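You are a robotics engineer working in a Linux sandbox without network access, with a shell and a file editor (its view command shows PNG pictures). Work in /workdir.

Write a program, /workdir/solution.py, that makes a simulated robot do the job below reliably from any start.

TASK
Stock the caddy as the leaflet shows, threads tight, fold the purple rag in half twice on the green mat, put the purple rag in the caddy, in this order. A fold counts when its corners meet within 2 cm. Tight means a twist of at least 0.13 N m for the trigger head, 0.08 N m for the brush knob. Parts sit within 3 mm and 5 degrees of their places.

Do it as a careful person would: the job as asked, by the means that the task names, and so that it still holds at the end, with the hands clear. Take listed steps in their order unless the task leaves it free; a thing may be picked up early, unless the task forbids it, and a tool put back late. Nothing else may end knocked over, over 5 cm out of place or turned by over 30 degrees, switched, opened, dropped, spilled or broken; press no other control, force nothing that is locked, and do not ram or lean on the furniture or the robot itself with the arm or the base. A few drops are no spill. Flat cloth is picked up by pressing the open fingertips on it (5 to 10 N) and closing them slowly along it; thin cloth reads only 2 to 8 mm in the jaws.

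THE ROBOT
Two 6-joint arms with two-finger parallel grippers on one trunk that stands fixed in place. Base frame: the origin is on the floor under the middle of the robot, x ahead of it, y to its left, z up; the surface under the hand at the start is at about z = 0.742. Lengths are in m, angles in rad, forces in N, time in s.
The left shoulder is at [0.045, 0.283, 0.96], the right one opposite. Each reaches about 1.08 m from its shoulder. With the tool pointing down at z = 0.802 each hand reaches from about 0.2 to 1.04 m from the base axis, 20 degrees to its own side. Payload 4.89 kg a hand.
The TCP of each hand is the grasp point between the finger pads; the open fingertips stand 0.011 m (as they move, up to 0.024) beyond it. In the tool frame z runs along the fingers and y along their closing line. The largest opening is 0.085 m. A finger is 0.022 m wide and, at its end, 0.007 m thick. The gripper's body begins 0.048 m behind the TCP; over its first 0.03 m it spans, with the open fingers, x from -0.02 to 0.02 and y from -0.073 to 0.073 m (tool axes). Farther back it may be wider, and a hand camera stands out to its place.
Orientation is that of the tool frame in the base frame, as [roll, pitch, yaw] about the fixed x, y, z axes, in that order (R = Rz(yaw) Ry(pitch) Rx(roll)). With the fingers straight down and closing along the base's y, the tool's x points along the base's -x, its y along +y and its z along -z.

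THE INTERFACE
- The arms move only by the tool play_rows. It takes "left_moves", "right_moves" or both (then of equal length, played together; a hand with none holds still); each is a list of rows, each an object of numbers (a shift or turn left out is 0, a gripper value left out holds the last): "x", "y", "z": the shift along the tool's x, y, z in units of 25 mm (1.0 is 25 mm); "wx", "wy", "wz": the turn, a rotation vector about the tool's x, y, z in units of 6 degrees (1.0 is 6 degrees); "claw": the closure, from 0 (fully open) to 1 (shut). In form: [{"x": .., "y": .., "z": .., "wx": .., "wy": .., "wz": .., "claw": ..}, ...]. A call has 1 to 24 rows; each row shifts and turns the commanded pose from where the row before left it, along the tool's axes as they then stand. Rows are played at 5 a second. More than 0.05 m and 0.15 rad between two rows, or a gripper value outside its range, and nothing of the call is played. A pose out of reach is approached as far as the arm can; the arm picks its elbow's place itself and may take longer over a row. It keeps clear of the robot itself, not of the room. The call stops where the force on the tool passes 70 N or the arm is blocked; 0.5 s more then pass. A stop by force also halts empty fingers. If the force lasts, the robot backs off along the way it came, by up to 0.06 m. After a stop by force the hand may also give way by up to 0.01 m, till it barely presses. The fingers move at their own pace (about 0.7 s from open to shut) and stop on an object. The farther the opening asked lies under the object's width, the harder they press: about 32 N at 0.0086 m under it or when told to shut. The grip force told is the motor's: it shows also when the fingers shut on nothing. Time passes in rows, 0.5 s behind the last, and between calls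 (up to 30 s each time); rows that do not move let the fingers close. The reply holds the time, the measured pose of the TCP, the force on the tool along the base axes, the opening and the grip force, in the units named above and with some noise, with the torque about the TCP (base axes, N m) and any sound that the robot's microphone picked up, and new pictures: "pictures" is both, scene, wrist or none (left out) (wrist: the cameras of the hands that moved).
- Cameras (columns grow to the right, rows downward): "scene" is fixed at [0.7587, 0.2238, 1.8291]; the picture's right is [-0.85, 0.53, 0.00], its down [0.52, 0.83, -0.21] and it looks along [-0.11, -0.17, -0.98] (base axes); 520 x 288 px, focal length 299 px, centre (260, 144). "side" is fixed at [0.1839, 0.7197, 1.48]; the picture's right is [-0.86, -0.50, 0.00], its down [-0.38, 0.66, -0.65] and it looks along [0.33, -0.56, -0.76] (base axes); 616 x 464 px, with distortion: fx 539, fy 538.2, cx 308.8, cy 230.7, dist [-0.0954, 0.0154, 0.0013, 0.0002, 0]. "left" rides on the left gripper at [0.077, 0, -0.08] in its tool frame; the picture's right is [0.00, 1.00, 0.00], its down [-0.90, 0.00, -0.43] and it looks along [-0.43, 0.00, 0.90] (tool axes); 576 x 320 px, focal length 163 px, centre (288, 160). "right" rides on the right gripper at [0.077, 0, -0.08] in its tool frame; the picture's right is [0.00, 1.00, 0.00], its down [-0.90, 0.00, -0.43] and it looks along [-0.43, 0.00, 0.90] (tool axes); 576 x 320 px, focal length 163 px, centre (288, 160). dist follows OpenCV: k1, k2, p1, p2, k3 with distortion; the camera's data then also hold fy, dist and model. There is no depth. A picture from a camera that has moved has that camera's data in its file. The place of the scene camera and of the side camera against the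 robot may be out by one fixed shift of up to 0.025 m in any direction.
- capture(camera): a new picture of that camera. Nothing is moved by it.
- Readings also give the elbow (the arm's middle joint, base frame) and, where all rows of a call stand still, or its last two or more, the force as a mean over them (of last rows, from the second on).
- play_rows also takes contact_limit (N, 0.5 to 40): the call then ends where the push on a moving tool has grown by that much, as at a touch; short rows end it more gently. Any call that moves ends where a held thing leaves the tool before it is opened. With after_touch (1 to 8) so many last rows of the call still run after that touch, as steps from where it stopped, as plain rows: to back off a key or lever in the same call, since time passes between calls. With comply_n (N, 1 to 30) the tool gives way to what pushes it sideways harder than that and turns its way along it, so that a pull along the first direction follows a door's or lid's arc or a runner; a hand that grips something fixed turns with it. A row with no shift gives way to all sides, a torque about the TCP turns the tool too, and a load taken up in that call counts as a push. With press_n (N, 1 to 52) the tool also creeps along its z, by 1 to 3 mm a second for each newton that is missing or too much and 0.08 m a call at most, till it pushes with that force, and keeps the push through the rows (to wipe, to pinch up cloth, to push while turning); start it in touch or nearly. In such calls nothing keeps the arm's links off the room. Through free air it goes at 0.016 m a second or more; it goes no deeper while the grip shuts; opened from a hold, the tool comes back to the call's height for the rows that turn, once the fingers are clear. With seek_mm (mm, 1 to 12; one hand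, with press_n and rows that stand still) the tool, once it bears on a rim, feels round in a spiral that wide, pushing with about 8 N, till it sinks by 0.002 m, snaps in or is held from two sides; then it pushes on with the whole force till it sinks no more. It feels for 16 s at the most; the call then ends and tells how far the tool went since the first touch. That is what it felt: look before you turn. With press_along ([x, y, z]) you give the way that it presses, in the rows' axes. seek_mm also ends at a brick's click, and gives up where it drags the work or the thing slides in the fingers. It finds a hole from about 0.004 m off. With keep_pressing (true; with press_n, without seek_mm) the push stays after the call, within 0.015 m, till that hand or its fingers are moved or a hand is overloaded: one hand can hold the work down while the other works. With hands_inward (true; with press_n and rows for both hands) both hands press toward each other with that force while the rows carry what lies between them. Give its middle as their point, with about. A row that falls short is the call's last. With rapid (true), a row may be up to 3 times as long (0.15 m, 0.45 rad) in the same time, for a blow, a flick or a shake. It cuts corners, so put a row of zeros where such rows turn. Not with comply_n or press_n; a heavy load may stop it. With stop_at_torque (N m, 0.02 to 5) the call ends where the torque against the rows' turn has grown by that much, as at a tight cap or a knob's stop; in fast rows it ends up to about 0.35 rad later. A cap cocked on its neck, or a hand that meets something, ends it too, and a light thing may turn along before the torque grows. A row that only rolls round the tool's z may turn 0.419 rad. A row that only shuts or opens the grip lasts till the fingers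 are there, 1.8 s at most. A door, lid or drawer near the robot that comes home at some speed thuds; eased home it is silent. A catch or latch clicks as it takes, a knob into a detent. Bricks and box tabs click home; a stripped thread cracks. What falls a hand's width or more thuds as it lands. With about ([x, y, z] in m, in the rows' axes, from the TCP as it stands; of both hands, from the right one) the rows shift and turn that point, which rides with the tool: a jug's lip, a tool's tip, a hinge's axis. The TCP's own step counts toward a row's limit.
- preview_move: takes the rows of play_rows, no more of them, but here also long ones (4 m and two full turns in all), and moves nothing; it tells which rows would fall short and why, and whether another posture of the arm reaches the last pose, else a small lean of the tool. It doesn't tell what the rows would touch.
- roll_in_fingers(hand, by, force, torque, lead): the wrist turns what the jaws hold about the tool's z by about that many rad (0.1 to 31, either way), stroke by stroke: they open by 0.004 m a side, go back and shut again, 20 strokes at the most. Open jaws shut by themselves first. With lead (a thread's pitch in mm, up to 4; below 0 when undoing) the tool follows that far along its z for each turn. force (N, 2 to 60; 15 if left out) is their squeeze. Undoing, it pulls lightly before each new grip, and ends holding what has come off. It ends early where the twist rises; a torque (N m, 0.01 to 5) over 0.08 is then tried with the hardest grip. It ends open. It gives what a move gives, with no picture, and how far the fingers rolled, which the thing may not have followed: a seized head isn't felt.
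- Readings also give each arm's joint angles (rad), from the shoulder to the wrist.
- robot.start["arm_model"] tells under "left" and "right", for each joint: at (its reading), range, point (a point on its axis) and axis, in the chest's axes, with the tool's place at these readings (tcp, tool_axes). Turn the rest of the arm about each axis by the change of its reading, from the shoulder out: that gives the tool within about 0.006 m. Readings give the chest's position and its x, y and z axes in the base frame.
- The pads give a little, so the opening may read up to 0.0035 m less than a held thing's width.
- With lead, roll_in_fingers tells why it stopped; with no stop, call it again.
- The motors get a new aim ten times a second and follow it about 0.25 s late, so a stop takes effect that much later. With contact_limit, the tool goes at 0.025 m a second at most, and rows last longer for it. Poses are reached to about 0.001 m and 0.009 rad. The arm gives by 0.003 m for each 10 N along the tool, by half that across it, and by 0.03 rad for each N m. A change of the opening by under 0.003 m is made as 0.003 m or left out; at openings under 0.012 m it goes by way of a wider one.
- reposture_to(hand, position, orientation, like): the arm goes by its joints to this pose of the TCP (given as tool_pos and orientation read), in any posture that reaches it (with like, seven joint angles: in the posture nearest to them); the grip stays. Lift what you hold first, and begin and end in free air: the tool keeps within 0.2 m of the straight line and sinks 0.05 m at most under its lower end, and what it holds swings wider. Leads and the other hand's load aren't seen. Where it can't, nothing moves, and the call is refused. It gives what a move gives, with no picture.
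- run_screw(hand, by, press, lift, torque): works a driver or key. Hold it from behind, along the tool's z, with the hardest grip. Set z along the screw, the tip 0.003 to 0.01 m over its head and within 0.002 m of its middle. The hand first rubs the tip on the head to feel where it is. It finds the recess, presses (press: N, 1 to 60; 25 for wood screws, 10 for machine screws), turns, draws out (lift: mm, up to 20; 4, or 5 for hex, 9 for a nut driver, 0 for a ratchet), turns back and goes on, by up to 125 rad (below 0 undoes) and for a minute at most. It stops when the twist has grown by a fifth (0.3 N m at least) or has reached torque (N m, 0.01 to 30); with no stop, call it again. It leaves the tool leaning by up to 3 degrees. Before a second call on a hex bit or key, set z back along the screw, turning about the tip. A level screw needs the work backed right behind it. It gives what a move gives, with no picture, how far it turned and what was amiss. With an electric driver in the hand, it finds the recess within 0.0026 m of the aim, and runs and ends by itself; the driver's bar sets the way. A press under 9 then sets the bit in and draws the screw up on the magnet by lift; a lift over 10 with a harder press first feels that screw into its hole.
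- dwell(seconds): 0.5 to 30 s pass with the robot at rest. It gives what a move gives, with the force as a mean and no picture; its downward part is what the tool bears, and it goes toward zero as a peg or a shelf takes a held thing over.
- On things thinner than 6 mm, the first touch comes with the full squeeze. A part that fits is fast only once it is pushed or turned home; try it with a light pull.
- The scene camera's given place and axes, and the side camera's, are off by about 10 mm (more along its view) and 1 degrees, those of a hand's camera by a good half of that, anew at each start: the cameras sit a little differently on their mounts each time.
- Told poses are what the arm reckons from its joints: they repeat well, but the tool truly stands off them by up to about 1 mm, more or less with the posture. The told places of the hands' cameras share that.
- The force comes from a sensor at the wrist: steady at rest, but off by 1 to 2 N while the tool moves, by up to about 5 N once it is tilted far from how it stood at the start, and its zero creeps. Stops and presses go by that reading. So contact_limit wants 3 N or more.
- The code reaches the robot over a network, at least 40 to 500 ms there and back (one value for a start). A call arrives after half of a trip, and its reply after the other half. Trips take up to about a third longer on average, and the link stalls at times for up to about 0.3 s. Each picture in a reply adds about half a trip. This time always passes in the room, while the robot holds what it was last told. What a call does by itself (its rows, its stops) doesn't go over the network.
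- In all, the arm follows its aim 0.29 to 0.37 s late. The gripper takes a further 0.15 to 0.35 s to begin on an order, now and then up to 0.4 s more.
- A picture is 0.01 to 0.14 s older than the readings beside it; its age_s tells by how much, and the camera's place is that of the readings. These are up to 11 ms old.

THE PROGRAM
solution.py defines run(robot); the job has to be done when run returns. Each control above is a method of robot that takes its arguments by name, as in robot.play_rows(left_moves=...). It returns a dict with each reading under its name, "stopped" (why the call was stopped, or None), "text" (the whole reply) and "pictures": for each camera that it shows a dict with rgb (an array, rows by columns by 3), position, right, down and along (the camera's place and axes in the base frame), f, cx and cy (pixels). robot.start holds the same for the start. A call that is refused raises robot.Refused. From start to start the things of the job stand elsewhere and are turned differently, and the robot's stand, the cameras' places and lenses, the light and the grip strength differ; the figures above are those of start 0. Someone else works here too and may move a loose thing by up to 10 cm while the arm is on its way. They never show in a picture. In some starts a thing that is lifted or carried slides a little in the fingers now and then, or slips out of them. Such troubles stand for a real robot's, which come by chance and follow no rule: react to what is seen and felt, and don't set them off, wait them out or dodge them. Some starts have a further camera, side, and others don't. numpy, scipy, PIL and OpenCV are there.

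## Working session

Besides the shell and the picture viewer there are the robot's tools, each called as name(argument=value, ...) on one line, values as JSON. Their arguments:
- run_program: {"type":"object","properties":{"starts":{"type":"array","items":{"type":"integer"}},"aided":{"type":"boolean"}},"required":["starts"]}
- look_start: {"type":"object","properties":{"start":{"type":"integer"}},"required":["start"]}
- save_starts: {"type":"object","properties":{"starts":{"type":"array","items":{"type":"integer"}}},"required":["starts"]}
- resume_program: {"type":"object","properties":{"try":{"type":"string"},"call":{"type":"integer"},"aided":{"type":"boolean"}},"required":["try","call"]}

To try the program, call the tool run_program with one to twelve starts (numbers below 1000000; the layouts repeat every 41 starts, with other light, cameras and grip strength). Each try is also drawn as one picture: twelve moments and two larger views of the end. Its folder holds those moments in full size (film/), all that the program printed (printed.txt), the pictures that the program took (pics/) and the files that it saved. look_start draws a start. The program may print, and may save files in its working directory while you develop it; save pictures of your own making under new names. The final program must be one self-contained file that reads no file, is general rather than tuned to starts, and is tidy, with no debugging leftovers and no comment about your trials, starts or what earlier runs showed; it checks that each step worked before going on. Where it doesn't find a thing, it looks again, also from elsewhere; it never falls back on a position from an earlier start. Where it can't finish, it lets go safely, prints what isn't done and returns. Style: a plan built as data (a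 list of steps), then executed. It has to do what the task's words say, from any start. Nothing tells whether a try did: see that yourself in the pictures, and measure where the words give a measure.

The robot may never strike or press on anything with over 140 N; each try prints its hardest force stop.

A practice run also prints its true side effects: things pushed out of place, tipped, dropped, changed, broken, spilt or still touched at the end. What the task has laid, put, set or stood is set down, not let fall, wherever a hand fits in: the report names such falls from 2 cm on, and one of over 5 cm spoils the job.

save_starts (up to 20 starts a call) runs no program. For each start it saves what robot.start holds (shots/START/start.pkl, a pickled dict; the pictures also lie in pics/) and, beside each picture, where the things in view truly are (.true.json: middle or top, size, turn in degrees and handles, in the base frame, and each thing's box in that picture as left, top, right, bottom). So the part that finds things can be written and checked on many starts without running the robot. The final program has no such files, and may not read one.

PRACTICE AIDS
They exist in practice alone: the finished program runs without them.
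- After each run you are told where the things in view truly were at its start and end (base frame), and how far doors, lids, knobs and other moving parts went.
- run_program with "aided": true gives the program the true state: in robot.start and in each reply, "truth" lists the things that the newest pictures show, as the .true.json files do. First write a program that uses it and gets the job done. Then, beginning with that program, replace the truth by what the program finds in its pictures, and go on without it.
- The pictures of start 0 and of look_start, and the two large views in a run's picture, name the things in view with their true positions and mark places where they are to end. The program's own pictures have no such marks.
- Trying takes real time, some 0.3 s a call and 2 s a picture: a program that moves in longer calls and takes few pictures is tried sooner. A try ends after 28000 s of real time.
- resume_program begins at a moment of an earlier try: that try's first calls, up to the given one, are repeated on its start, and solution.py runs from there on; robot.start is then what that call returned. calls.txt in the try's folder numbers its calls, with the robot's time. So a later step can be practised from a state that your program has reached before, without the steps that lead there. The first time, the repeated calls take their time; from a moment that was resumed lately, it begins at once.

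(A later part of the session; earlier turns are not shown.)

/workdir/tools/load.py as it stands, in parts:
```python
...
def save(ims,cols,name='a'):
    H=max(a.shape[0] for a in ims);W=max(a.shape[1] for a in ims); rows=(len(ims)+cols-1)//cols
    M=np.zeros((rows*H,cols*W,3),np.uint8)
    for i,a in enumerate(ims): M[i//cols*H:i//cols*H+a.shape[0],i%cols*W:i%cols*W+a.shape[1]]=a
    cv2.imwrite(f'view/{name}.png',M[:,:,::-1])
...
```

run_program(starts=[492,504,506,510,517,519,532,533,545,551,560,573], aided=true)

```text
start 492: the program ran to its end; ended at 432 s after 163 calls; force stops 0; side effects: ck bottle on the floor; ck brush on the floor; ck knob on the floor; ck cover on the floor; picture: runs/038_start492/film.png
truly, at the start (base frame, m): square bottle middle [0.778, -0.383, 0.806], turned 91.0 degrees; dip tube middle [0.5, 0.45, 0.814], turned -90.0 degrees; seat brush middle [0.528, -0.175, 0.765], turned 142.0 degrees; roller handle middle [0.628, 0.392, 0.818], turned 167.0 degrees; lint roll middle [0.482, -0.044, 0.78], turned 25.0 degrees; roll cover middle [0.648, -0.262, 0.78], turned -99.0 degrees; trigger head middle [0.778, 0.413, 0.775], turned 27.0 degrees; brush knob middle [0.545, -0.349, 0.755], turned 1.0 degrees; purple rag middle [0.649, -0.018, 0.761], its own corners [[0.621, -0.012, 0.744], [0.586, -0.099, 0.78], [0.615, -0.125, 0.744], [0.764, 0.009, 0.744]], 37% lying open; green mat top [0.6, 0.04, 0.742], turned 90.0 degrees; caddy top [0.522, 0.233, 0.747], turned 83.0 degrees; caddy middle [0.564, 0.228, 0.766], turned -97.0 degrees; torch middle [0.824, -0.5, 0.883], turned -90.0 degrees; red plug middle [0.634, -0.471, 0.747], turned 90.0 degrees; red plug middle [0.634, -0.517, 0.747], turned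 90.0 degrees; chair kit leaflet middle [0.95, 0.042, 0.873], turned -87.0 degrees
truly, at the end (base frame, m): square bottle middle [0.227, -0.189, 0.025], turned -18.0 degrees; dip tube middle [0.5, 0.45, 0.814], turned -90.0 degrees; seat brush middle [0.328, -0.5, 0.023], turned 174.0 degrees; roller handle middle [0.628, 0.392, 0.818], turned 167.0 degrees; lint roll middle [0.337, -0.501, 0.072], turned 21.0 degrees; roll cover middle [0.094, -0.558, 0.023], turned 53.0 degrees; trigger head middle [0.778, 0.413, 0.775], turned 27.0 degrees; brush knob middle [0.647, -0.746, 0.014], turned 60.0 degrees; purple rag middle [0.514, 0.228, 0.761], its own corners [[0.435, 0.171, 0.749], [0.447, 0.198, 0.766], [0.432, 0.187, 0.767], [0.431, 0.178, 0.755]], 24% lying open; green mat top [0.6, 0.04, 0.742], turned 90.0 degrees; caddy top [0.522, 0.233, 0.747], turned 83.0 degrees; vent cap middle [0.475, 0.605, 0.753], turned -90.0 degrees; blue lead middle [0.519, -0.586, 0.743]; red lead middle [0.519, -0.494, 0.743]; foam filter middle [0.505, 0.695, 0.751], turned -90.0 degrees; yellow lead middle [0.519, -0.678, 0.743]
the job is done

start 504: the program ran to its end; ended at 416 s after 152 calls; force stops 0; side effects: ck bottle on the floor; ck brush on the floor; ck knob on the floor; ck cover on the floor; picture: runs/038_start504/film.png
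truly, at the start (base frame, m): square bottle middle [0.624, -0.317, 0.806], turned -144.0 degrees; dip tube middle [0.45, 0.4, 0.814], turned -90.0 degrees; seat brush middle [0.491, -0.304, 0.765], turned -26.0 degrees; roller handle middle [0.597, 0.508, 0.765], turned 176.0 degrees; lint roll middle [0.422, -0.419, 0.78], turned 152.0 degrees; roll cover middle [0.405, -0.342, 0.78], turned 80.0 degrees; trigger head middle [0.745, 0.429, 0.775], turned 118.0 degrees; brush knob middle [0.397, -0.21, 0.755], turned -130.0 degrees; purple rag middle [0.601, -0.098, 0.758], its own corners [[0.572, -0.081, 0.744], [0.509, -0.143, 0.779], [0.545, -0.205, 0.744], [0.756, -0.065, 0.744]], 42% lying open; green mat top [0.55, -0.01, 0.742], turned 90.0 degrees; caddy top [0.546, 0.22, 0.747], turned 105.0 degrees; caddy middle [0.587, 0.231, 0.766], turned -75.0 degrees; torch middle [0.774, -0.55, 0.883], turned -90.0 degrees; red plug middle [0.584, -0.521, 0.747], turned 90.0 degrees; waste tank middle [0.663, 0.53, 0.79], turned -89.0 degrees; chair kit leaflet middle [0.894, -0.009, 0.873], turned -93.0 degrees
truly, at the end (base frame, m): square bottle middle [0.344, 0.546, 0.025], turned -146.0 degrees; dip tube middle [0.45, 0.4, 0.814], turned -90.0 degrees; seat brush middle [0.307, 0.19, 0.018], turned -93.0 degrees; roller handle middle [0.597, 0.508, 0.765], turned 176.0 degrees; lint roll middle [0.451, -0.413, 0.78], turned 159.0 degrees; roll cover middle [-0.252, 0.173, 0.023], turned 116.0 degrees; trigger head middle [0.745, 0.429, 0.775], turned 118.0 degrees; brush knob middle [-0.811, 0.099, 0.014], turned 77.0 degrees; purple rag middle [0.546, 0.224, 0.758], its own corners [[0.463, 0.266, 0.749], [0.478, 0.273, 0.766], [0.464, 0.277, 0.765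], [0.463, 0.277, 0.757]], 25% lying open; green mat top [0.55, -0.01, 0.742], turned 90.0 degrees; caddy top [0.546, 0.22, 0.747], turned 104.0 degrees; vent cap middle [0.425, 0.555, 0.753], turned -90.0 degrees; motor cover middle [0.455, 0.735, 0.794], turned -90.0 degrees; red lead middle [0.469, -0.544, 0.743]; foam filter middle [0.455, 0.645, 0.751], turned -90.0 degrees; blue lead middle [0.469, -0.636, 0.743]
the job is done

start 506: the program ran to its end; ended at 502 s after 149 calls; force stops 0; side effects: ck bottle on the floor; ck brush on the floor; ck knob on the floor; ck roll on the floor; ck cover on the floor; picture: runs/038_start506/film.png
truly, at the start (base frame, m): square bottle middle [0.698, -0.418, 0.806], turned -179.0 degrees; dip tube middle [0.45, 0.4, 0.814], turned -90.0 degrees; seat brush middle [0.589, -0.36, 0.765], turned -113.0 degrees; roller handle middle [0.739, 0.298, 0.818], turned -56.0 degrees; lint roll middle [0.413, -0.003, 0.78], turned -59.0 degrees; roll cover middle [0.427, -0.195, 0.78], turned 39.0 degrees; trigger head middle [0.72, 0.425, 0.775], turned 84.0 degrees; brush knob middle [0.429, -0.111, 0.755], turned 64.0 degrees; purple rag middle [0.605, -0.122, 0.757], its own corners [[0.576, -0.109, 0.744], [0.514, -0.168, 0.778], [0.558, -0.238, 0.744], [0.758, -0.085, 0.745]], 45% lying open; green mat top [0.55, -0.01, 0.742], turned 90.0 degrees; caddy top [0.469, 0.22, 0.747], turned 78.0 degrees; caddy middle [0.51, 0.211, 0.766], turned -102.0 degrees; waste tank middle [0.66, 0.53, 0.79], turned -90.0 degrees; torch middle [0.774, -0.55, 0.883], turned -90.0 degrees; red plug middle [0.584, -0.521, 0.747], turned 90.0 degrees; tank lid middle [0.535, 0.53, 0.756], turned -90.0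 degrees
truly, at the end (base frame, m): square bottle middle [0.395, -0.462, 0.025], turned 54.0 degrees; dip tube middle [0.45, 0.4, 0.814], turned -90.0 degrees; seat brush middle [0.28, -0.499, 0.023], turned -132.0 degrees; roller handle middle [0.739, 0.298, 0.818], turned -56.0 degrees; lint roll middle [0.405, -0.64, 0.019], turned 54.0 degrees; roll cover middle [0.278, 0.499, 0.038], turned 43.0 degrees; trigger head middle [0.72, 0.425, 0.775], turned 84.0 degrees; brush knob middle [0.375, -0.416, 0.014], turned -149.0 degrees; purple rag middle [0.464, 0.218, 0.761], its own corners [[0.425, 0.302, 0.753], [0.436, 0.306, 0.762], [0.426, 0.301, 0.763], [0.404, 0.298, 0.754]], 27% lying open; green mat top [0.55, -0.01, 0.742], turned 90.0 degrees; caddy top [0.469, 0.22, 0.747], turned 78.0 degrees; vent cap middle [0.425, 0.555, 0.753], turned -90.0 degrees; motor cover middle [0.455, 0.735, 0.794], turned -90.0 degrees; foam filter middle [0.455, 0.645, 0.751], turned -90.0 degrees; red lead middle [0.469, -0.544, 0.743]; blue lead middle [0.469, -0.636, 0.743]
the job is done

start 510: the program ran to its end; ended at 458 s after 147 calls; force stops 0; side effects: ck bottle on the floor; ck brush on the floor; ck knob on the floor; ck roll on the floor; ck cover on the floor; picture: runs/038_start510/film.png
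truly, at the start (base frame, m): square bottle middle [0.437, 0.043, 0.806], turned 91.0 degrees; dip tube middle [0.45, 0.45, 0.814], turned -90.0 degrees; seat brush middle [0.654, -0.283, 0.765], turned 85.0 degrees; roller handle middle [0.805, 0.21, 0.795], turned -54.0 degrees; lint roll middle [0.408, -0.257, 0.78], turned 75.0 degrees; roll cover middle [0.618, -0.21, 0.78], turned -117.0 degrees; trigger head middle [0.515, 0.467, 0.783], turned -178.0 degrees; brush knob middle [0.537, -0.287, 0.755], turned -29.0 degrees; purple rag middle [0.599, -0.018, 0.761], its own corners [[0.571, -0.012, 0.744], [0.536, -0.099, 0.78], [0.565, -0.125, 0.744], [0.714, 0.009, 0.744]], 37% lying open; green mat top [0.55, 0.04, 0.742], turned 90.0 degrees; caddy top [0.559, 0.277, 0.747], turned -66.0 degrees; caddy middle [0.521, 0.26, 0.766], turned 114.0 degrees
truly, at the end (base frame, m): square bottle middle [0.576, -0.567, 0.025], turned -99.0 degrees; dip tube middle [0.45, 0.451, 0.814], turned -97.0 degrees; seat brush middle [0.08, 0.42, 0.018], turned 25.0 degrees; roller handle middle [0.805, 0.21, 0.795], turned -54.0 degrees; lint roll middle [0.311, -0.563, 0.019], turned 30.0 degrees; roll cover middle [0.279, -0.499, 0.038], turned -127.0 degrees; trigger head middle [0.524, 0.434, 0.764], turned -172.0 degrees; brush knob middle [0.278, -0.498, 0.013], turned -60.0 degrees; purple rag middle [0.559, 0.275, 0.76], its own corners [[0.583, 0.365, 0.749], [0.583, 0.361, 0.765], [0.599, 0.363, 0.761], [0.589, 0.363, 0.756]], 25% lying open; green mat top [0.55, 0.04, 0.742], turned 90.0 degrees; caddy top [0.559, 0.277, 0.747], turned -66.0 degrees; vent cap middle [0.425, 0.605, 0.753], turned -90.0 degrees; blue lead middle [0.469, -0.586, 0.743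]; red lead middle [0.469, -0.494, 0.743]; foam filter middle [0.455, 0.695, 0.751], turned -90.0 degrees; yellow lead middle [0.469, -0.678, 0.743]
truly, parts that move: light switch rocker turns from -7 (shut) to 7 (open) degrees: 7 at the start, 7 to 7 on the way, 7 at the end
the job is done

start 517: the program ran to its end; ended at 519 s after 172 calls; force stops 0; side effects: ck bottle on the floor; ck brush on the floor; ck knob on the floor; ck handle on the floor; ck roll on the floor; ck cover on the floor; picture: runs/038_start517/film.png
truly, at the start (base frame, m): square bottle middle [0.787, -0.279, 0.806], turned 59.0 degrees; dip tube middle [0.6, 0.4, 0.814], turned -90.0 degrees; seat brush middle [0.587, -0.287, 0.765], turned -66.0 degrees; roller handle middle [0.954, 0.126, 0.796], turned 161.0 degrees; lint roll middle [0.547, -0.153, 0.78], turned -103.0 degrees; roll cover middle [0.635, -0.149, 0.78], turned -95.0 degrees; trigger head middle [0.673, 0.462, 0.755], turned 114.0 degrees; brush knob middle [0.622, -0.384, 0.755], turned 5.0 degrees; purple rag middle [0.761, -0.089, 0.758], its own corners [[0.727, -0.084, 0.744], [0.708, -0.19, 0.759], [0.748, -0.208, 0.744], [0.86, -0.049, 0.744]], 42% lying open; green mat top [0.7, -0.01, 0.742], turned 90.0 degrees; caddy top [0.706, 0.247, 0.747], turned 13.0 degrees; caddy middle [0.716, 0.206, 0.766], turned -167.0 degrees; red plug middle [0.734, -0.521, 0.747], turned 90.0 degrees; red lead middle [0.619, -0.544, 0.743]; red plug middle [0.734, -0.567, 0.747], turned 90.0 degrees; tank lid middle [0.685, 0.53, 0.756], turned -90.0 degrees
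truly, at the end (base frame, m): square bottle middle [0.566, -0.999, 0.025], turned 41.0 degrees; dip tube middle [0.6, 0.4, 0.814], turned -90.0 degrees; seat brush middle [0.399, -0.497, 0.023], turned -66.0 degrees; roller handle middle [0.421, 0.429, 0.02], turned -96.0 degrees; lint roll middle [0.416, -0.567, 0.019], turned 24.0 degrees; roll cover middle [0.294, -0.154, 0.023], turned 161.0 degrees; trigger head middle [0.673, 0.462, 0.755], turned 114.0 degrees; brush knob middle [0.257, -1.215, 0.014], turned -123.0 degrees; purple rag middle [0.653, -0.226, 0.8], its own corners [[0.478, -0.212, 0.74], [0.668, -0.208, 0.744], [0.78, -0.184, 0.883], [0.622, -0.243, 0.746]], 38% lying open; green mat top [0.7, -0.01, 0.742], turned 90.0 degrees; caddy top [0.706, 0.247, 0.747], turned 13.0 degrees; red plug middle [0.734, -0.521, 0.747], turned 90.0 degrees; vent cap middle [0.575, 0.555, 0.753], turned -90.0 degrees; torch middle [0.924, -0.55, 0.883], turned -90.0 degrees; red plug middle [0.734, -0.567, 0.747], turned 90.0 degrees; red lead middle [0.619, -0.544, 0.743]
fold the rag the second time: the corners don't meet
fold the rag the first time: the rag no longer lies ready
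oves, **options)["stopped"]
              ~~~~~~~~~^^^^^^^^^^^^^^^^^^^^^^^^^^^^^^^^^
  File "solution.py", line 2572, in logged
    if time.time()-D.t0>CAP or D.calls>2500: raise RuntimeError('dev cap')
                                             ^^^^^^^^^^^^^^^^^^^^^^^^^^^^^
RuntimeError: dev cap

start 519: the program ran to its end; ended at 456 s after 165 calls; force stops 0; side effects: ck bottle on the floor; ck brush on the floor; ck roll on the floor; picture: runs/038_start519/film.png
truly, at the start (base frame, m): square bottle middle [0.781, -0.318, 0.806], turned 151.0 degrees; dip tube middle [0.55, 0.4, 0.814], turned -90.0 degrees; seat brush middle [0.735, -0.399, 0.765], turned 94.0 degrees; roller handle middle [0.815, 0.232, 0.818], turned 16.0 degrees; lint roll middle [0.518, -0.047, 0.78], turned 4.0 degrees; roll cover middle [0.772, -0.196, 0.78], turned 163.0 degrees; trigger head middle [0.882, 0.324, 0.756], turned -18.0 degrees; brush knob middle [0.669, -0.441, 0.755], turned -174.0 degrees; purple rag middle [0.699, -0.068, 0.761], its own corners [[0.671, -0.062, 0.744], [0.636, -0.149, 0.78], [0.665, -0.175, 0.744], [0.814, -0.041, 0.744]], 37% lying open; green mat top [0.65, -0.01, 0.742], turned 90.0 degrees; caddy top [0.584, 0.233, 0.747], turned -5.0 degrees; caddy middle [0.58, 0.191, 0.766], turned 175.0 degrees; red plug middle [0.684, -0.521, 0.747], turned 90.0 degrees; red lead middle [0.569, -0.544, 0.743]
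truly, at the end (base frame, m): square bottle middle [0.378, -0.499, 0.064], turned 175.0 degrees; dip tube middle [0.55, 0.4, 0.814], turned -90.0 degrees; seat brush middle [0.98, -0.483, 0.023], turned 109.0 degrees; roller handle middle [0.815, 0.232, 0.818], turned 16.0 degrees; lint roll middle [0.382, 0.499, 0.038], turned 17.0 degrees; roll cover middle [0.383, -0.503, 0.142], turned 142.0 degrees; trigger head middle [0.882, 0.324, 0.756], turned -18.0 degrees; brush knob middle [0.379, -0.5, 0.141], turned 151.0 degrees; purple rag middle [0.586, 0.238, 0.76], its own corners [[0.522, 0.312, 0.75], [0.55, 0.306, 0.766], [0.544, 0.322, 0.763], [0.526, 0.315, 0.761]], 26% lying open; green mat top [0.65, -0.01, 0.742], turned 90.0 degrees; caddy top [0.584, 0.233, 0.747], turned -5.0 degrees; vent cap middle [0.525, 0.555, 0.753], turned -90.0 degrees; motor cover middle [0.555, 0.735, 0.794], turned -90.0 degrees; foam filter middle [0.555, 0.645, 0.751], turned -90.0 degrees; red lead middle [0.569, -0.544, 0.743]; blue lead middle [0.569, -0.636, 0.743]
the job is done

start 532: the program ran to its end; ended at 427 s after 151 calls; force stops 0; side effects: ck bottle on the floor; ck brush on the floor; ck knob on the floor; ck roll on the floor; ck cover on the floor; picture: runs/038_start532/film.png
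truly, at the start (base frame, m): square bottle middle [0.657, -0.216, 0.806], turned 112.0 degrees; dip tube middle [0.5, 0.5, 0.814], turned -90.0 degrees; seat brush middle [0.563, -0.113, 0.765], turned 144.0 degrees; roller handle middle [0.695, 0.573, 0.811], turned 149.0 degrees; lint roll middle [0.515, -0.023, 0.78], turned 4.0 degrees; roll cover middle [0.737, -0.15, 0.78], turned 57.0 degrees; trigger head middle [0.799, 0.384, 0.775], turned -60.0 degrees; brush knob middle [0.739, -0.304, 0.755], turned -65.0 degrees; purple rag middle [0.649, 0.032, 0.761], its own corners [[0.621, 0.038, 0.744], [0.586, -0.049, 0.78], [0.615, -0.075, 0.744], [0.764, 0.059, 0.744]], 37% lying open; green mat top [0.6, 0.09, 0.742], turned 90.0 degrees; caddy top [0.543, 0.335, 0.747], turned 90.0 degrees; caddy middle [0.585, 0.335, 0.766], turned -90.0 degrees; red plug middle [0.634, -0.421, 0.747], turned 90.0 degrees; torch middle [0.824, -0.45, 0.883], turned -90.0 degrees; red plug middle [0.634, -0.467, 0.747], turned 90.0 degrees; red lead middle [0.519, -0.444, 0.743]
truly, at the end (base frame, m): square bottle middle [0.265, 0.286, 0.025], turned -99.0 degrees; dip tube middle [0.5, 0.5, 0.814], turned -90.0 degrees; seat brush middle [0.233, 0.351, 0.018], turned 116.0 degrees; roller handle middle [0.695, 0.573, 0.811], turned 149.0 degrees; lint roll middle [0.332, 0.5, 0.038], turned 43.0 degrees; roll cover middle [0.505, 0.671, 0.023], turned -43.0 degrees; trigger head middle [0.799, 0.384, 0.775], turned -60.0 degrees; brush knob middle [0.376, -0.397, 0.014], turned -132.0 degrees; purple rag middle [0.547, 0.333, 0.758], its own corners [[0.463, 0.383, 0.749], [0.474, 0.389, 0.766], [0.477, 0.4, 0.761], [0.479, 0.402, 0.757]], 26% lying open; green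 mat top [0.6, 0.09, 0.742], turned 90.0 degrees; caddy top [0.543, 0.335, 0.747], turned 90.0 degrees; vent cap middle [0.475, 0.655, 0.753], turned -90.0 degrees; blue lead middle [0.519, -0.536, 0.743]; yellow lead middle [0.519, -0.628, 0.743]; red lead middle [0.519, -0.444, 0.743]; foam filter middle [0.505, 0.745, 0.751], turned -90.0 degrees
truly, parts that move: light switch rocker turns from -7 (shut) to 7 (open) degrees: 7 at the start, 7 to 7 on the way, 7 at the end
the job is done

start 533: the program ran to its end; ended at 444 s after 163 calls; force stops 0; side effects: ck bottle on the floor; ck brush on the floor; ck knob on the floor; ck roll on the floor; ck cover on the floor; picture: runs/038_start533/film.png
truly, at the start (base frame, m): square bottle middle [0.778, -0.383, 0.806], turned 91.0 degrees; dip tube middle [0.5, 0.45, 0.814], turned -90.0 degrees; seat brush middle [0.528, -0.175, 0.765], turned 142.0 degrees; roller handle middle [0.628, 0.392, 0.818], turned 167.0 degrees; lint roll middle [0.482, -0.044, 0.78], turned 25.0 degrees; roll cover middle [0.648, -0.262, 0.78], turned -99.0 degrees; trigger head middle [0.778, 0.413, 0.775], turned 27.0 degrees; brush knob middle [0.545, -0.349, 0.755], turned 1.0 degrees; purple rag middle [0.649, -0.018, 0.761], its own corners [[0.621, -0.012, 0.744], [0.586, -0.099, 0.78], [0.615, -0.125, 0.744], [0.764, 0.009, 0.744]], 37% lying open; green mat top [0.6, 0.04, 0.742], turned 90.0 degrees; caddy top [0.522, 0.233, 0.747], turned 83.0 degrees; caddy middle [0.564, 0.228, 0.766], turned -97.0 degrees; waste tank middle [0.71, 0.58, 0.79], turned -90.0 degrees; red plug middle [0.634, -0.471, 0.747], turned 90.0 degrees; tank lid middle [0.585, 0.58, 0.756], turned -90.0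 degrees; red lead middle [0.519, -0.494, 0.743]
truly, at the end (base frame, m): square bottle middle [-0.038, -0.543, 0.025], turned -89.0 degrees; dip tube middle [0.5, 0.45, 0.814], turned -90.0 degrees; seat brush middle [0.366, -0.335, 0.018], turned 44.0 degrees; roller handle middle [0.628, 0.392, 0.818], turned 167.0 degrees; lint roll middle [0.34, -0.505, 0.038], turned 8.0 degrees; roll cover middle [0.325, -0.451, 0.023], turned 64.0 degrees; trigger head middle [0.778, 0.413, 0.775], turned 27.0 degrees; brush knob middle [0.515, -0.136, 0.014], turned 153.0 degrees; purple rag middle [0.484, 0.223, 0.763], its own corners [[0.369, 0.191, 0.742], [0.454, 0.274, 0.785], [0.462, 0.31, 0.765], [0.366, 0.231, 0.748]], 36% lying open; green mat top [0.6, 0.04, 0.742], turned 90.0 degrees; caddy top [0.522, 0.233, 0.747], turned 83.0 degrees; vent cap middle [0.475, 0.605, 0.753], turned -90.0 degrees; blue lead middle [0.519, -0.586, 0.743]; red lead middle [0.519, -0.494, 0.743]; foam filter middle [0.505, 0.695, 0.751], turned -90.0 degrees; motor cover middle [0.505, 0.785, 0.794], turned -90.0 degrees
the job is done

start 545: the program ran to its end; ended at 444 s after 152 calls; force stops 0; side effects: ck bottle on the floor; ck brush on the floor; ck roll on the floor; ck cover on the floor; picture: runs/038_start545/film.png
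truly, at the start (base frame, m): square bottle middle [0.624, -0.317, 0.806], turned -144.0 degrees; dip tube middle [0.45, 0.4, 0.814], turned -90.0 degrees; seat brush middle [0.491, -0.304, 0.765], turned -26.0 degrees; roller handle middle [0.597, 0.508, 0.765], turned 176.0 degrees; lint roll middle [0.422, -0.419, 0.78], turned 152.0 degrees; roll cover middle [0.405, -0.342, 0.78], turned 80.0 degrees; trigger head middle [0.745, 0.429, 0.775], turned 118.0 degrees; brush knob middle [0.397, -0.21, 0.755], turned -130.0 degrees; purple rag middle [0.601, -0.098, 0.758], its own corners [[0.572, -0.081, 0.744], [0.509, -0.143, 0.779], [0.545, -0.205, 0.744], [0.756, -0.065, 0.744]], 42% lying open; green mat top [0.55, -0.01, 0.742], turned 90.0 degrees; caddy top [0.546, 0.22, 0.747], turned 105.0 degrees; caddy middle [0.587, 0.231, 0.766], turned -75.0 degrees; red plug middle [0.584, -0.521, 0.747], turned 90.0 degrees; torch middle [0.774, -0.55, 0.883], turned -90.0 degrees; red lead middle [0.469, -0.544, 0.743]; red plug middle [0.584, -0.567, 0.747], turned 90.0 degrees
truly, at the end (base frame, m): square bottle middle [0.552, 0.575, 0.025], turned 178.0 degrees; dip tube middle [0.45, 0.4, 0.814], turned -90.0 degrees; seat brush middle [0.272, 0.405, 0.018], turned 54.0 degrees; roller handle middle [0.597, 0.508, 0.765], turned 176.0 degrees; lint roll middle [0.17, 0.498, 0.019], turned 137.0 degrees; roll cover middle [0.83, 0.675, 0.023], turned 5.0 degrees; trigger head middle [0.745, 0.429, 0.775], turned 118.0 degrees; brush knob middle [0.403, -0.265, 0.755], turned -126.0 degrees; purple rag middle [0.552, 0.218, 0.758], its own corners [[0.46, 0.244, 0.749], [0.466, 0.248, 0.766], [0.468, 0.267, 0.763], [0.461, 0.25, 0.759]], 27% lying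 open; green mat top [0.55, -0.01, 0.742], turned 90.0 degrees; caddy top [0.546, 0.22, 0.747], turned 104.0 degrees; vent cap middle [0.425, 0.555, 0.753], turned -90.0 degrees; motor cover middle [0.455, 0.735, 0.794], turned -90.0 degrees; foam filter middle [0.455, 0.645, 0.751], turned -90.0 degrees; red lead middle [0.469, -0.544, 0.743]; blue lead middle [0.469, -0.636, 0.743]
the job is done

start 551: the program ran to its end; ended at 429 s after 148 calls; force stops 0; side effects: ck bottle on the floor; ck brush on the floor; ck knob on the floor; ck roll on the floor; ck cover on the floor; picture: runs/038_start551/film.png
truly, at the start (base frame, m): square bottle middle [0.437, 0.043, 0.806], turned 91.0 degrees; dip tube middle [0.45, 0.45, 0.814], turned -90.0 degrees; seat brush middle [0.654, -0.283, 0.765], turned 85.0 degrees; roller handle middle [0.805, 0.21, 0.795], turned -54.0 degrees; lint roll middle [0.408, -0.257, 0.78], turned 75.0 degrees; roll cover middle [0.618, -0.21, 0.78], turned -117.0 degrees; trigger head middle [0.515, 0.467, 0.783], turned -178.0 degrees; brush knob middle [0.537, -0.287, 0.755], turned -29.0 degrees; purple rag middle [0.599, -0.018, 0.761], its own corners [[0.571, -0.012, 0.744], [0.536, -0.099, 0.78], [0.565, -0.125, 0.744], [0.714, 0.009, 0.744]], 37% lying open; green mat top [0.55, 0.04, 0.742], turned 90.0 degrees; caddy top [0.559, 0.277, 0.747], turned -66.0 degrees; caddy middle [0.521, 0.26, 0.766], turned 114.0 degrees; waste tank middle [0.66, 0.58, 0.79], turned -90.0 degrees; tank lid middle [0.535, 0.58, 0.756], turned -90.0 degrees; brush nozzle middle [0.645, 0.665, 0.791], turned 0.0 degrees; vent cap middle [0.425, 0.605, 0.753], turned -90.0 degrees
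truly, at the end (base frame, m): square bottle middle [0.531, -0.248, 0.025], turned -18.0 degrees; dip tube middle [0.45, 0.45, 0.814], turned -90.0 degrees; seat brush middle [0.432, 0.334, 0.018], turned -147.0 degrees; roller handle middle [0.805, 0.21, 0.795], turned -54.0 degrees; lint roll middle [0.224, -0.492, 0.02], turned 82.0 degrees; roll cover middle [0.16, -0.482, 0.023], turned -99.0 degrees; trigger head middle [0.515, 0.467, 0.783], turned -178.0 degrees; brush knob middle [0.154, -0.703, 0.013], turned -29.0 degrees; purple rag middle [0.568, 0.274, 0.763], its own corners [[0.636, 0.223, 0.754], [0.635, 0.223, 0.761], [0.641, 0.23, 0.764], [0.646, 0.221, 0.75]], 23% lying open; green mat top [0.55, 0.04, 0.742], turned 90.0 degrees; caddy top [0.559, 0.277, 0.747], turned -66.0 degrees; vent cap middle [0.425, 0.605, 0.753], turned -90.0 degrees; blue lead middle [0.469, -0.586, 0.743]; red lead middle [0.469, -0.494, 0.743]; foam filter middle [0.455, 0.695, 0.751], turned -90.0 degrees; tank lid middle [0.535, 0.58, 0.756], turned -90.0 degrees
truly, parts that move: light switch rocker turns from -7 (shut) to 7 (open) degrees: 7 at the start, 7 to 7 on the way, 7 at the end
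the job is done

start 560: the program ran to its end; ended at 462 s after 165 calls; force stops 0; side effects: ck bottle on the floor; ck brush on the floor; ck roll on the floor; picture: runs/038_start560/film.png
truly, at the start (base frame, m): square bottle middle [0.781, -0.318, 0.806], turned 151.0 degrees; dip tube middle [0.55, 0.4, 0.814], turned -90.0 degrees; seat brush middle [0.735, -0.399, 0.765], turned 94.0 degrees; roller handle middle [0.815, 0.232, 0.818], turned 16.0 degrees; lint roll middle [0.518, -0.047, 0.78], turned 4.0 degrees; roll cover middle [0.772, -0.196, 0.78], turned 163.0 degrees; trigger head middle [0.882, 0.324, 0.756], turned -18.0 degrees; brush knob middle [0.669, -0.441, 0.755], turned -174.0 degrees; purple rag middle [0.699, -0.068, 0.761], its own corners [[0.671, -0.062, 0.744], [0.636, -0.149, 0.78], [0.665, -0.175, 0.744], [0.814, -0.041, 0.744]], 37% lying open; green mat top [0.65, -0.01, 0.742], turned 90.0 degrees; caddy top [0.584, 0.233, 0.747], turned -5.0 degrees; caddy middle [0.58, 0.191, 0.766], turned 175.0 degrees; red plug middle [0.684, -0.521, 0.747], turned 90.0 degrees; red lead middle [0.569, -0.544, 0.743]; torch middle [0.874, -0.55, 0.883], turned -90.0 degrees; red plug middle [0.684, -0.567, 0.747], turned 90.0 degrees
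truly, at the end (base frame, m): square bottle middle [0.378, -0.501, 0.064], turned 151.0 degrees; dip tube middle [0.549, 0.4, 0.814], turned -92.0 degrees; seat brush middle [-0.207, -0.247, 0.02], turned 29.0 degrees; roller handle middle [0.815, 0.232, 0.818], turned 16.0 degrees; lint roll middle [0.38, 0.498, 0.038], turned 5.0 degrees; roll cover middle [0.382, -0.502, 0.142], turned 163.0 degrees; trigger head middle [0.882, 0.324, 0.756], turned -18.0 degrees; brush knob middle [0.381, -0.499, 0.141], turned 153.0 degrees; purple rag middle [0.575, 0.224, 0.758], its own corners [[0.626, 0.303, 0.749], [0.635, 0.268, 0.767], [0.653, 0.292, 0.764], [0.647, 0.299, 0.758]], 27% lying open; green mat top [0.65, -0.01, 0.742], turned 90.0 degrees; caddy top [0.584, 0.233, 0.747], turned -5.0 degrees; vent cap middle [0.525, 0.555, 0.753], turned -90.0 degrees; motor cover middle [0.555, 0.735, 0.794], turned -90.0 degrees; foam filter middle [0.555, 0.645, 0.751], turned -90.0 degrees; red lead middle [0.569, -0.544, 0.743]; blue lead middle [0.569, -0.636, 0.743]
truly, parts that move: light switch rocker turns from -7 (shut) to 7 (open) degrees: 7 at the start, 7 to 7 on the way, 7 at the end
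the job is done

start 573: the program ran to its end; ended at 483 s after 151 calls; force stops 0; side effects: ck bottle on the floor; ck brush on the floor; ck knob on the floor; ck roll on the floor; ck cover on the floor; picture: runs/038_start573/film.png
truly, at the start (base frame, m): square bottle middle [0.657, -0.216, 0.806], turned 112.0 degrees; dip tube middle [0.5, 0.5, 0.814], turned -90.0 degrees; seat brush middle [0.563, -0.113, 0.765], turned 144.0 degrees; roller handle middle [0.695, 0.573, 0.811], turned 149.0 degrees; lint roll middle [0.515, -0.023, 0.78], turned 4.0 degrees; roll cover middle [0.737, -0.15, 0.78], turned 57.0 degrees; trigger head middle [0.799, 0.384, 0.775], turned -60.0 degrees; brush knob middle [0.739, -0.304, 0.755], turned -65.0 degrees; purple rag middle [0.649, 0.032, 0.761], its own corners [[0.621, 0.038, 0.744], [0.586, -0.049, 0.78], [0.615, -0.075, 0.744], [0.764, 0.059, 0.744]], 37% lying open; green mat top [0.6, 0.09, 0.742], turned 90.0 degrees; caddy top [0.543, 0.335, 0.747], turned 90.0 degrees; caddy middle [0.585, 0.335, 0.766], turned -90.0 degrees; torch middle [0.824, -0.45, 0.883], turned -90.0 degrees; red plug middle [0.634, -0.421, 0.747], turned 90.0 degrees
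truly, at the end (base frame, m): square bottle middle [0.201, 0.237, 0.025], turned -52.0 degrees; dip tube middle [0.5, 0.5, 0.814], turned -90.0 degrees; seat brush middle [0.407, 0.648, 0.018], turned -175.0 degrees; roller handle middle [0.695, 0.573, 0.811], turned 149.0 degrees; lint roll middle [0.277, 0.519, 0.019], turned 68.0 degrees; roll cover middle [0.814, 0.428, 0.023], turned 89.0 degrees; trigger head middle [0.799, 0.384, 0.775], turned -60.0 degrees; brush knob middle [0.338, 0.496, 0.013], turned -59.0 degrees; purple rag middle [0.553, 0.337, 0.756], its own corners [[0.613, 0.403, 0.765], [0.642, 0.381, 0.749], [0.636, 0.396, 0.751], [0.621, 0.404, 0.756]], 29% lying open; green mat top [0.6, 0.09, 0.742], turned 90.0 degrees; caddy top [0.543, 0.335, 0.747], turned 90.0 degrees; vent cap middle [0.475, 0.655, 0.753], turned -90.0 degrees; blue lead middle [0.519, -0.536, 0.743]; yellow lead middle [0.519, -0.628, 0.743]; red lead middle [0.519, -0.444, 0.743]; foam filter middle [0.505, 0.745, 0.751], turned -90.0 degrees
truly, parts that move: light switch rocker turns from -7 (shut) to 7 (open) degrees: 7 at the start, 7 to 7 on the way, 7 at the end
the job is done
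```

```bash
cd /workdir && for d in runs/038_start*; do echo "== $d"; grep -E "SKEW|CYCLE|PINCHED|HOLDS|TROUBLE" $d/dev.txt | cut -c15-220; done
```

```text
== runs/038_start492
EW 0.01
PINCHED B60 -1,-1 0,-1 0,-1
CYCLE B60 k0 mat w 11.5 dz 2.9 | 19>20>19 | before -14,4 -16,-9 -5,6 | landed 2,1 2,-4 0,-2 | released 0,-1 1,-1 0,-1 | hang [-86 -90 -65 -78] z [ 4  6 20 20]
CYCLE S60 k1 mat w 7.1 dz 7.7 | 19>23>22 | before -12,4 -13,-14 -5,3 | landed 13,-15 -5,0 -5,0 | released 0,0 1,0 1,0 | hang [-135 -129 -102 -116] z [ 2  9 20 19]
CYCLE B35 k2 tray w 10.7 dz 4.0 | 22>34>30 | before 1,-11 -17,-13 -9,4 | landed 6,7 -8,-2 -2,-5 | released 0,-1 3,2 1,1 | hang [-99 -91 -55 -74] z [ 7 13 24 25]
HOLDS True
== runs/038_start504
EW 0.01
PINCHED S60 0,-1 0,0 1,-1
CYCLE S60 k0 mat w 7.2 dz 7.7 | 19>19>18 | before -10,1 -2,3 -18,-7 | landed 8,-8 2,-4 3,-6 | released 0,0 0,0 1,0 | hang [-131 -125 -118 -101] z [ 2 11 17 19]
CYCLE B60 k1 tray w 12.4 dz 3.2 | 18>20>17 | before -3,-6 0,-1 -14,-12 | landed 6,-3 -1,2 -3,4 | released -1,-1 0,-1 3,1 | hang [-94 -85 -82 -63] z [ 7 15 23 24]
HOLDS True
== runs/038_start506
EW 0.01
PINCHED B60 0,0 0,0 -4,1
CYCLE B60 k0 tray w 10.8 dz 2.7 | 20>34>33 | before 5,2 -12,11 2,-3 | landed 15,-10 1,-5 -5,3 | released 0,0 1,0 2,0 | hang [-102  -81  -65  -68] z [12 11 20 21]
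HOLDS False
== runs/038_start510
EW 0.0
PINCHED B35 0,0 0,-1 -3,0
CYCLE B35 k0 mat w 13.3 dz 4.4 | 14>16>15 | before 7,-4 6,-6 7,-12 | landed -3,1 -5,3 -4,-4 | released -1,-1 0,-1 2,1 | hang [-90 -76 -84 -78] z [ 2 15 11 18]
CYCLE B60 k1 tray w 12.7 dz 4.6 | 15>16>16 | before 2,-4 1,-3 3,-15 | landed 6,-10 3,-6 1,-1 | released 0,0 0,0 1,0 | hang [-93 -77 -85 -76] z [ 7 19 14 23]
HOLDS True
== runs/038_start517
EW 0.01
TROUBLE the corners don't meet
TROUBLE the rag no longer lies ready
== runs/038_start519
EW 0.01
PINCHED B60 0,1 0,0 0,0
CYCLE B60 k0 mat w 12.7 dz 3.4 | 26>25>25 | before -16,1 -6,5 -26,-6 | landed 4,1 -2,2 2,-1 | released 0,0 0,0 0,0 | hang [-78 -81 -67 -43] z [ 2 14 17 19]
CYCLE S60 k1 mat w 8.4 dz 3.6 | 25>31>31 | before -12,3 -8,7 -24,-5 | landed 15,-7 -13,9 -4,3 | released 0,0 0,0 1,0 | hang [-135 -131 -108  -98] z [ 3 15 16 19]
CYCLE B35 k2 tray w 10.8 dz 2.8 | 31>34>29 | before 3,-4 -20,18 -27,0 | landed 1,1 1,-10 -3,-7 | released 0,0 1,1 5,1 | hang [-107  -94  -76  -60] z [ 8 19 21 24]
HOLDS False
== runs/038_start532
EW 0.01
PINCHED S60 0,-1 0,-1 -1,0
CYCLE S60 k0 mat w 6.7 dz 2.7 | 14>22>22 | before -7,3 -4,3 1,-9 | landed 19,-22 6,-6 5,-6 | released 0,0 0,0 0,1 | hang [-133 -119 -115 -114] z [ 2 10 14 18]
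CYCLE B60 k1 tray w 12.8 dz 3.9 | 22>25>25 | before 12,-18 2,-3 6,-14 | landed 4,-1 0,0 -2,-1 | released 0,0 0,1 1,2 | hang [-106  -86  -87  -85] z [ 7 15 19 24]
HOLDS True
== runs/038_start533
EW 0.01
PINCHED B35 0,0 0,-1 -2,0
CYCLE B35 k0 mat w 12.9 dz 3.9 | 15>11>12 | before -4,3 -6,5 0,-9 | landed 1,-4 6,-4 -4,0 | released -1,0 0,0 3,-2 | hang [-89 -85 -81 -77] z [ 2  8 17 19]
CYCLE B60 k1 mat w 13.6 dz 3.9 | 12>21>20 | before -4,-1 0,1 -1,-11 | landed -2,1 -3,1 6,-6 | released 0,0 0,0 1,1 | hang [-81 -78 -72 -71] z [ 2 10 15 21]
CYCLE S60 k2 tray w 5.9 dz 3.4 | 20>152>151 | before -7,-1 -4,2 6,-16 | landed -1,-39 -82,89 -90,69 | released 0,0 1,0 2,1 | hang [-215 -229 -102 -115] z [ 0  6 23 43]
HOLDS False
== runs/038_start545
EW 0.01
PINCHED B60 -1,0 1,-1 3,-2
CYCLE B60 k0 mat w 12.8 dz 5.0 | 13>15>15 | before -6,1 -7,9 -6,-4 | landed 1,-4 3,0 5,-2 | released 0,-1 0,-1 1,0 | hang [-86 -85 -76 -75] z [ 2 11 17 20]
CYCLE S60 k1 tray w 7.9 dz 6.2 | 15>25>24 | before -5,-4 -4,8 0,-6 | landed 7,-2 -7,6 -5,2 | released 0,1 1,1 1,1 | hang [-131 -127 -112 -113] z [ 7 17 21 24]
HOLDS True
== runs/038_start551
EW 0.0
PINCHED B35 0,1 0,0 1,0
CYCLE B35 k0 tray w 12.3 dz 4.6 | 15>13>11 | before 8,1 -1,4 7,-9 | landed 1,5 -1,-4 -2,4 | released -1,0 1,-1 2,0 | hang [-85 -79 -75 -78] z [ 8 12 19 22]
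HOLDS True
== runs/038_start560
EW 0.01
PINCHED B60 0,0 0,0 -1,-2
CYCLE B60 k0 mat w 11.5 dz 3.0 | 30>29>29 | before -19,5 -5,7 -29,-7 | landed 6,-6 2,-3 3,-6 | released 0,0 0,0 -1,1 | hang [-77 -83 -72 -46] z [ 2 11 18 20]
CYCLE B95 k1 mat w 13.9 dz 3.4 | 29>32>32 | before -13,0 -3,4 -27,-11 | landed 4,-2 0,-1 -4,4 | released -1,-1 0,0 0,-1 | hang [-92 -98 -91 -57] z [ 2 11 18 20]
CYCLE S60 k2 tray w 8.9 dz 4.8 | 32>36>36 | before -10,-4 -3,3 -31,-10 | landed 12,-17 -3,4 -1,1 | released 0,-1 0,0 0,-1 | hang [-138 -132 -125  -96] z [ 7 16 22 25]
HOLDS False
== runs/038_start573
EW 0.0
PINCHED B35 1,0 1,0 -3,1
CYCLE B35 k0 mat w 13.2 dz 3.1 | 13>16>15 | before -1,4 -3,4 3,-7 | landed 1,-3 9,-8 3,-7 | released 0,-1 0,1 1,1 | hang [-86 -79 -77 -76] z [ 2  8 17 19]
CYCLE B60 k1 tray w 14.0 dz 7.0 | 15>13>36 | before 0,0 5,-4 5,-14 | landed -5,1 -4,2 -9,2 | released 13,-2 -16,-6 -17,-11 | hang [ 0 11 15 26] z [23 14  9  7]
HOLDS False
```

```bash
cd /workdir && for d in runs/038_start*; do echo "== $d $(grep CYCLE $d/dev.txt | tail -1 | cut -d'|' -f2)"; grep -E "measures" $d/dev.txt | tail -1| cut -c15-120; done; grep -E "stow|pinch|CYCLE" runs/038_start573/dev.txt | tail -4 | cut -c1-150; ls runs/038_start573/pics | tail -16; for s in 517 519 560 504; do echo == $s; grep -E "measures|drag|fold " runs/038_start$s/dev.txt | cut -c12-110 | head -12; done
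```

```text
== runs/038_start492  22>34>30 
    measures [140. 150. 166. 164.] [142. 142.] 0.926
== runs/038_start504  18>20>17 
    measures [160. 163. 148. 150.] [142. 142.] 0.936
== runs/038_start506  20>34>33 
    measures [176. 171. 150. 148.] [142. 142.] 0.962
== runs/038_start510  15>16>16 
    measures [156. 145. 162. 167.] [142. 142.] 0.943
== runs/038_start517 
    measures [151. 152. 149. 148.] [292. 276.] 0.99
== runs/038_start519  31>34>29 
    measures [173. 167. 134. 157.] [142. 142.] 0.94
== runs/038_start532  22>25>25 
    measures [159. 167. 150. 158.] [142. 142.] 0.982
== runs/038_start533  20>152>151 
    measures [138. 134. 152. 150.] [141. 149.] 0.981
== runs/038_start545  15>25>24 
    measures [152. 167. 140. 158.] [142. 142.] 0.975
== runs/038_start551  15>13>11 
    measures [159. 152. 145. 139.] [142. 142.] 0.953
== runs/038_start560  32>36>36 
    measures [158. 142. 172. 171.] [142. 142.] 0.958
== runs/038_start573  15>13>36 
    measures [172. 167. 150. 139.] [142. 142.] 0.967
 396 #118 v27   pinch left w 13.2 dz 3.1 [ 2.  -1.5  9.4]
 412 #127 v31 CYCLE B35 k0 mat w 13.2 dz 3.1 | 13>16>15 | before -1,4 -3,4 3,-7 | landed 1,-3 9,-8 3,-7 | released 0,-1 0,1 1,1 | hang [-86 -79 -77 -7
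 439 #135 v33   pinch left w 14.0 dz 7.0 [-1.3  1.6 10.4]
 461 #144 v36 CYCLE B60 k1 tray w 14.0 dz 7.0 | 15>13>36 | before 0,0 5,-4 5,-14 | landed -5,1 -4,2 -9,2 | released 13,-2 -16,-6 -17,-11 | hang [ 0 11
162_left.json
162_left.png
163_right.json
163_right.png
173_left.json
173_left.png
176_left.json
176_left.png
179_left.json
179_left.png
181_left.json
181_left.png
183_left.json
183_left.png
186_left.json
186_left.png
== 517
1     measures [228. 226. 120. 144.] [276. 292.] 1.138
1     measures [228. 226. 120. 144.] [292. 276.] 1.138
5     measures [292. 297.  68. 281.] [276. 292.] 0.961
5     measures [292. 297.  68. 281.] [292. 276.] 0.961
7     measures [251. 300. 275. 273.] [276. 292.] 1.012
7     measures [251. 300. 275. 273.] [292. 276.] 1.012
19     measures [301. 298. 278. 280.] [276. 292.] 0.984
19     measures [301. 298. 278. 280.] [292. 276.] 0.984
19 ===== fold the rag the first time
21     measures [302. 297. 279. 281.] [276. 292.] 0.983
21     measures [302. 297. 279. 281.] [292. 276.] 0.983
21 fold [-0.997  0.075  0.   ] left tw0 lean11 c0.5 at [ 0.826 -0.083] right tw0 lean4 c0.0 at [ 0.
== 519
1     measures [192. 218. 143. 122.] [276. 292.] 1.096
1     measures [192. 218. 143. 122.] [292. 276.] 1.096
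3     measures [299. 294. 277. 277.] [276. 292.] 0.99
3     measures [299. 294. 277. 277.] [292. 276.] 0.99
3 ===== fold the rag the first time
5     measures [299. 294. 275. 278.] [276. 292.] 0.989
5     measures [299. 294. 275. 278.] [292. 276.] 0.989
5 fold [-1.    -0.029  0.   ] left tw0 lean4 c0.0 at [ 0.776 -0.056] right tw0 lean4 c0.0 at [ 0.78
7   drag -18 1 true-seen [ 1. -2.]
7   drag -22 3 true-seen [2. 1.]
9     measures [154. 152. 279. 279.] [151. 277.] 0.984
9 ===== fold the rag the second time
== 560
1     measures [206. 215. 129. 122.] [276. 292.] 1.121
1     measures [206. 215. 129. 122.] [292. 276.] 1.121
3     measures [299. 295. 269. 279.] [276. 292.] 0.983
3     measures [299. 295. 269. 279.] [292. 276.] 0.983
3 ===== fold the rag the first time
5     measures [298. 295. 269. 279.] [276. 292.] 0.984
5     measures [298. 295. 269. 279.] [292. 276.] 0.984
5 fold [-0.999 -0.043  0.   ] left tw0 lean4 c0.0 at [ 0.772 -0.118] right tw0 lean4 c0.0 at [ 0.78
7   drag -16 1 true-seen [-1. -2.]
7   drag -16 1 true-seen [ 2. -1.]
9     measures [155. 154. 278. 278.] [151. 274.] 0.983
9 ===== fold the rag the second time
== 504
1     measures [188. 249. 148. 132.] [276. 292.] 1.091
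1     measures [188. 249. 148. 132.] [292. 276.] 1.091
3     measures [297. 296. 277. 277.] [276. 292.] 0.985
3     measures [297. 296. 277. 277.] [292. 276.] 0.985
3 ===== fold the rag the first time
5     measures [297. 295. 275. 277.] [276. 292.] 0.989
5     measures [297. 295. 275. 277.] [292. 276.] 0.989
5 fold [-0.999 -0.047  0.   ] left tw0 lean4 c0.0 at [ 0.699 -0.025] right tw0 lean4 c0.3 at [ 0.71
7   drag -16 3 true-seen [ 2. -2.]
7   drag -23 5 true-seen [1. 1.]
9     measures [154. 155. 278. 281.] [151. 276.] 0.979
9 ===== fold the rag the second time
```

View /workdir/runs/038_start573/film.png

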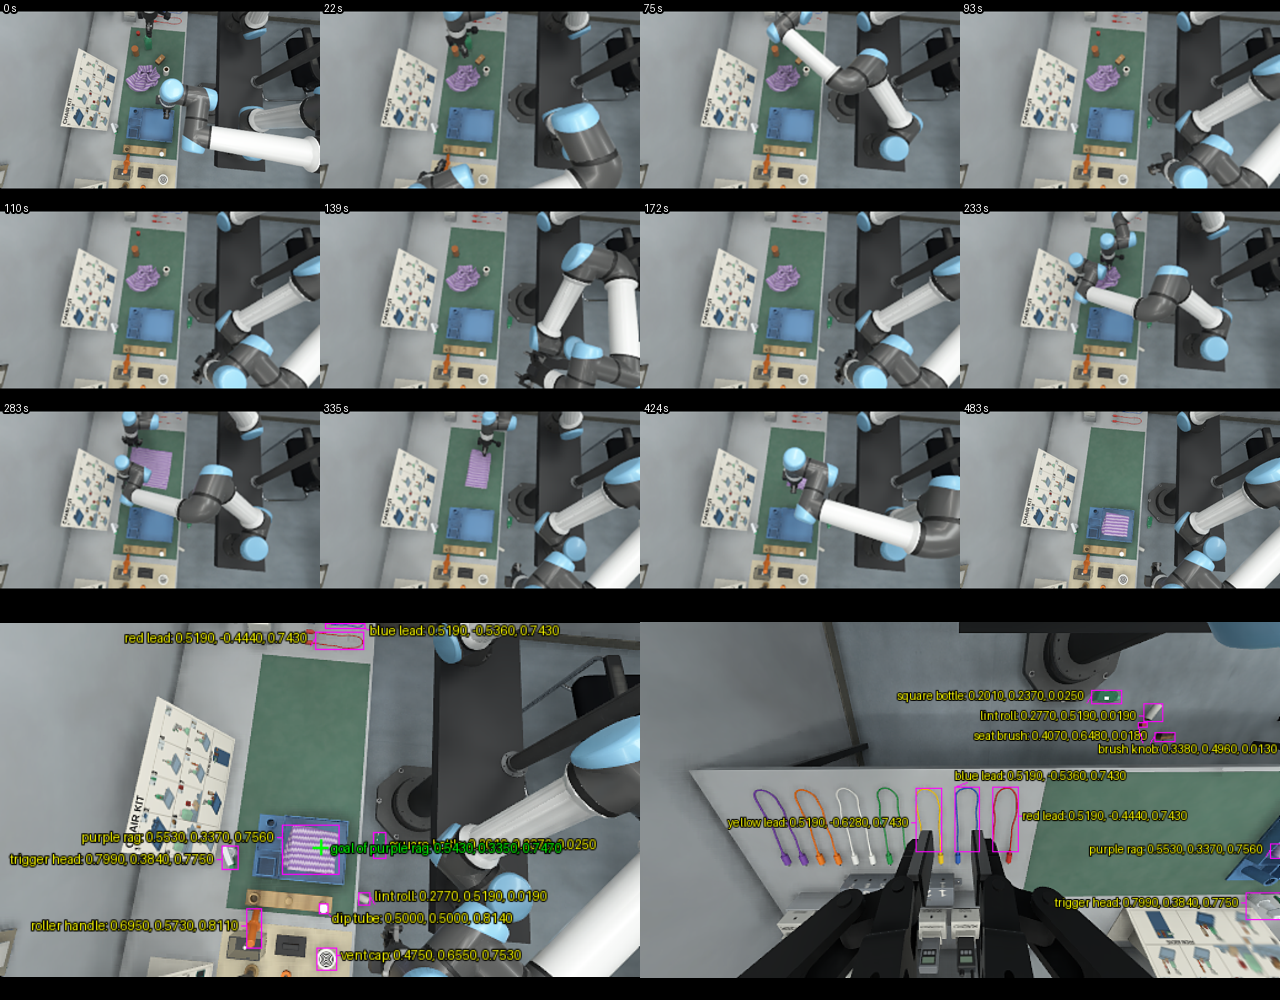

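```bash
cd /workdir && python3 - <<'E'
from PIL import Image
import glob
a=sorted(glob.glob('runs/038_start573/pics/*_left.png'))[-7:-1]; b=sorted(glob.glob('runs/038_start551/pics/*.png'))[-7:-1]
print(a,b)
W=Image.new('RGB',(576*3,320*4))
for i,f in enumerate(a+b): W.paste(Image.open(f).resize((576,320)),(i%3*576,i//3*320))
W.resize((1296,960)).save('view/a.png')
E
grep -E "stow|drag|measures|TROUBLE" runs/038_start517/dev.txt | cut -c1-110 | sed -n '11,22p'; tail -n 22 runs/038_start573/calls.txt | cut -c1-140
```

```text
['runs/038_start573/pics/162_left.png', 'runs/038_start573/pics/173_left.png', 'runs/038_start573/pics/176_left.png', 'runs/038_start573/pics/179_left.png', 'runs/038_start573/pics/181_left.png', 'runs/038_start573/pics/183_left.png'] ['runs/038_start551/pics/160_left.png', 'runs/038_start551/pics/164_left.png', 'runs/038_start551/pics/168_left.png', 'runs/038_start551/pics/171_left.png', 'runs/038_start551/pics/173_left.png', 'runs/038_start551/pics/175_left.png']
 388 #124 v23   drag -12 -1 true-seen [ 2. -0.]
 388 #124 v23   drag -12 -1 true-seen [1. 0.]
 401 #130 v25     measures [152. 151. 280. 283.] [152. 280.] 0.991
 403 #133 v27     measures [151. 151. 281. 284.] [152. 280.] 0.988
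 428 #140 v28   drag -6 2 true-seen [1. 3.]
 439 #146 v30     measures [151. 155. 149. 149.] [144. 151.] 0.955
 439 #146 v30 TROUBLE the corners don't meet
 441 #149 v32     measures [152. 153. 152. 150.] [276. 292.] 0.967
 441 #149 v32     measures [152. 153. 152. 150.] [292. 276.] 0.967
 441 #149 v32 TROUBLE the rag no longer lies ready
 443 #152 v34     measures [151. 152. 149. 148.] [276. 292.] 0.99
 443 #152 v34     measures [151. 152. 149. 148.] [292. 276.] 0.99
130 418.5 s capture
131 423.9 s play_rows
132 425.7 s play_rows
133 430.8 s play_rows
134 433.9 s play_rows
135 439.0 s play_rows
136 442.6 s play_rows
137 447.2 s play_rows
138 447.6 s capture
139 453.8 s play_rows
140 455.3 s play_rows
141 455.8 s capture
142 459.0 s play_rows
143 460.9 s play_rows
144 461.4 s capture
145 464.6 s play_rows
146 465.1 s capture
147 470.0 s play_rows
148 470.5 s capture
149 475.5 s play_rows
150 476.0 s capture
151 483.1 s play_rows
```

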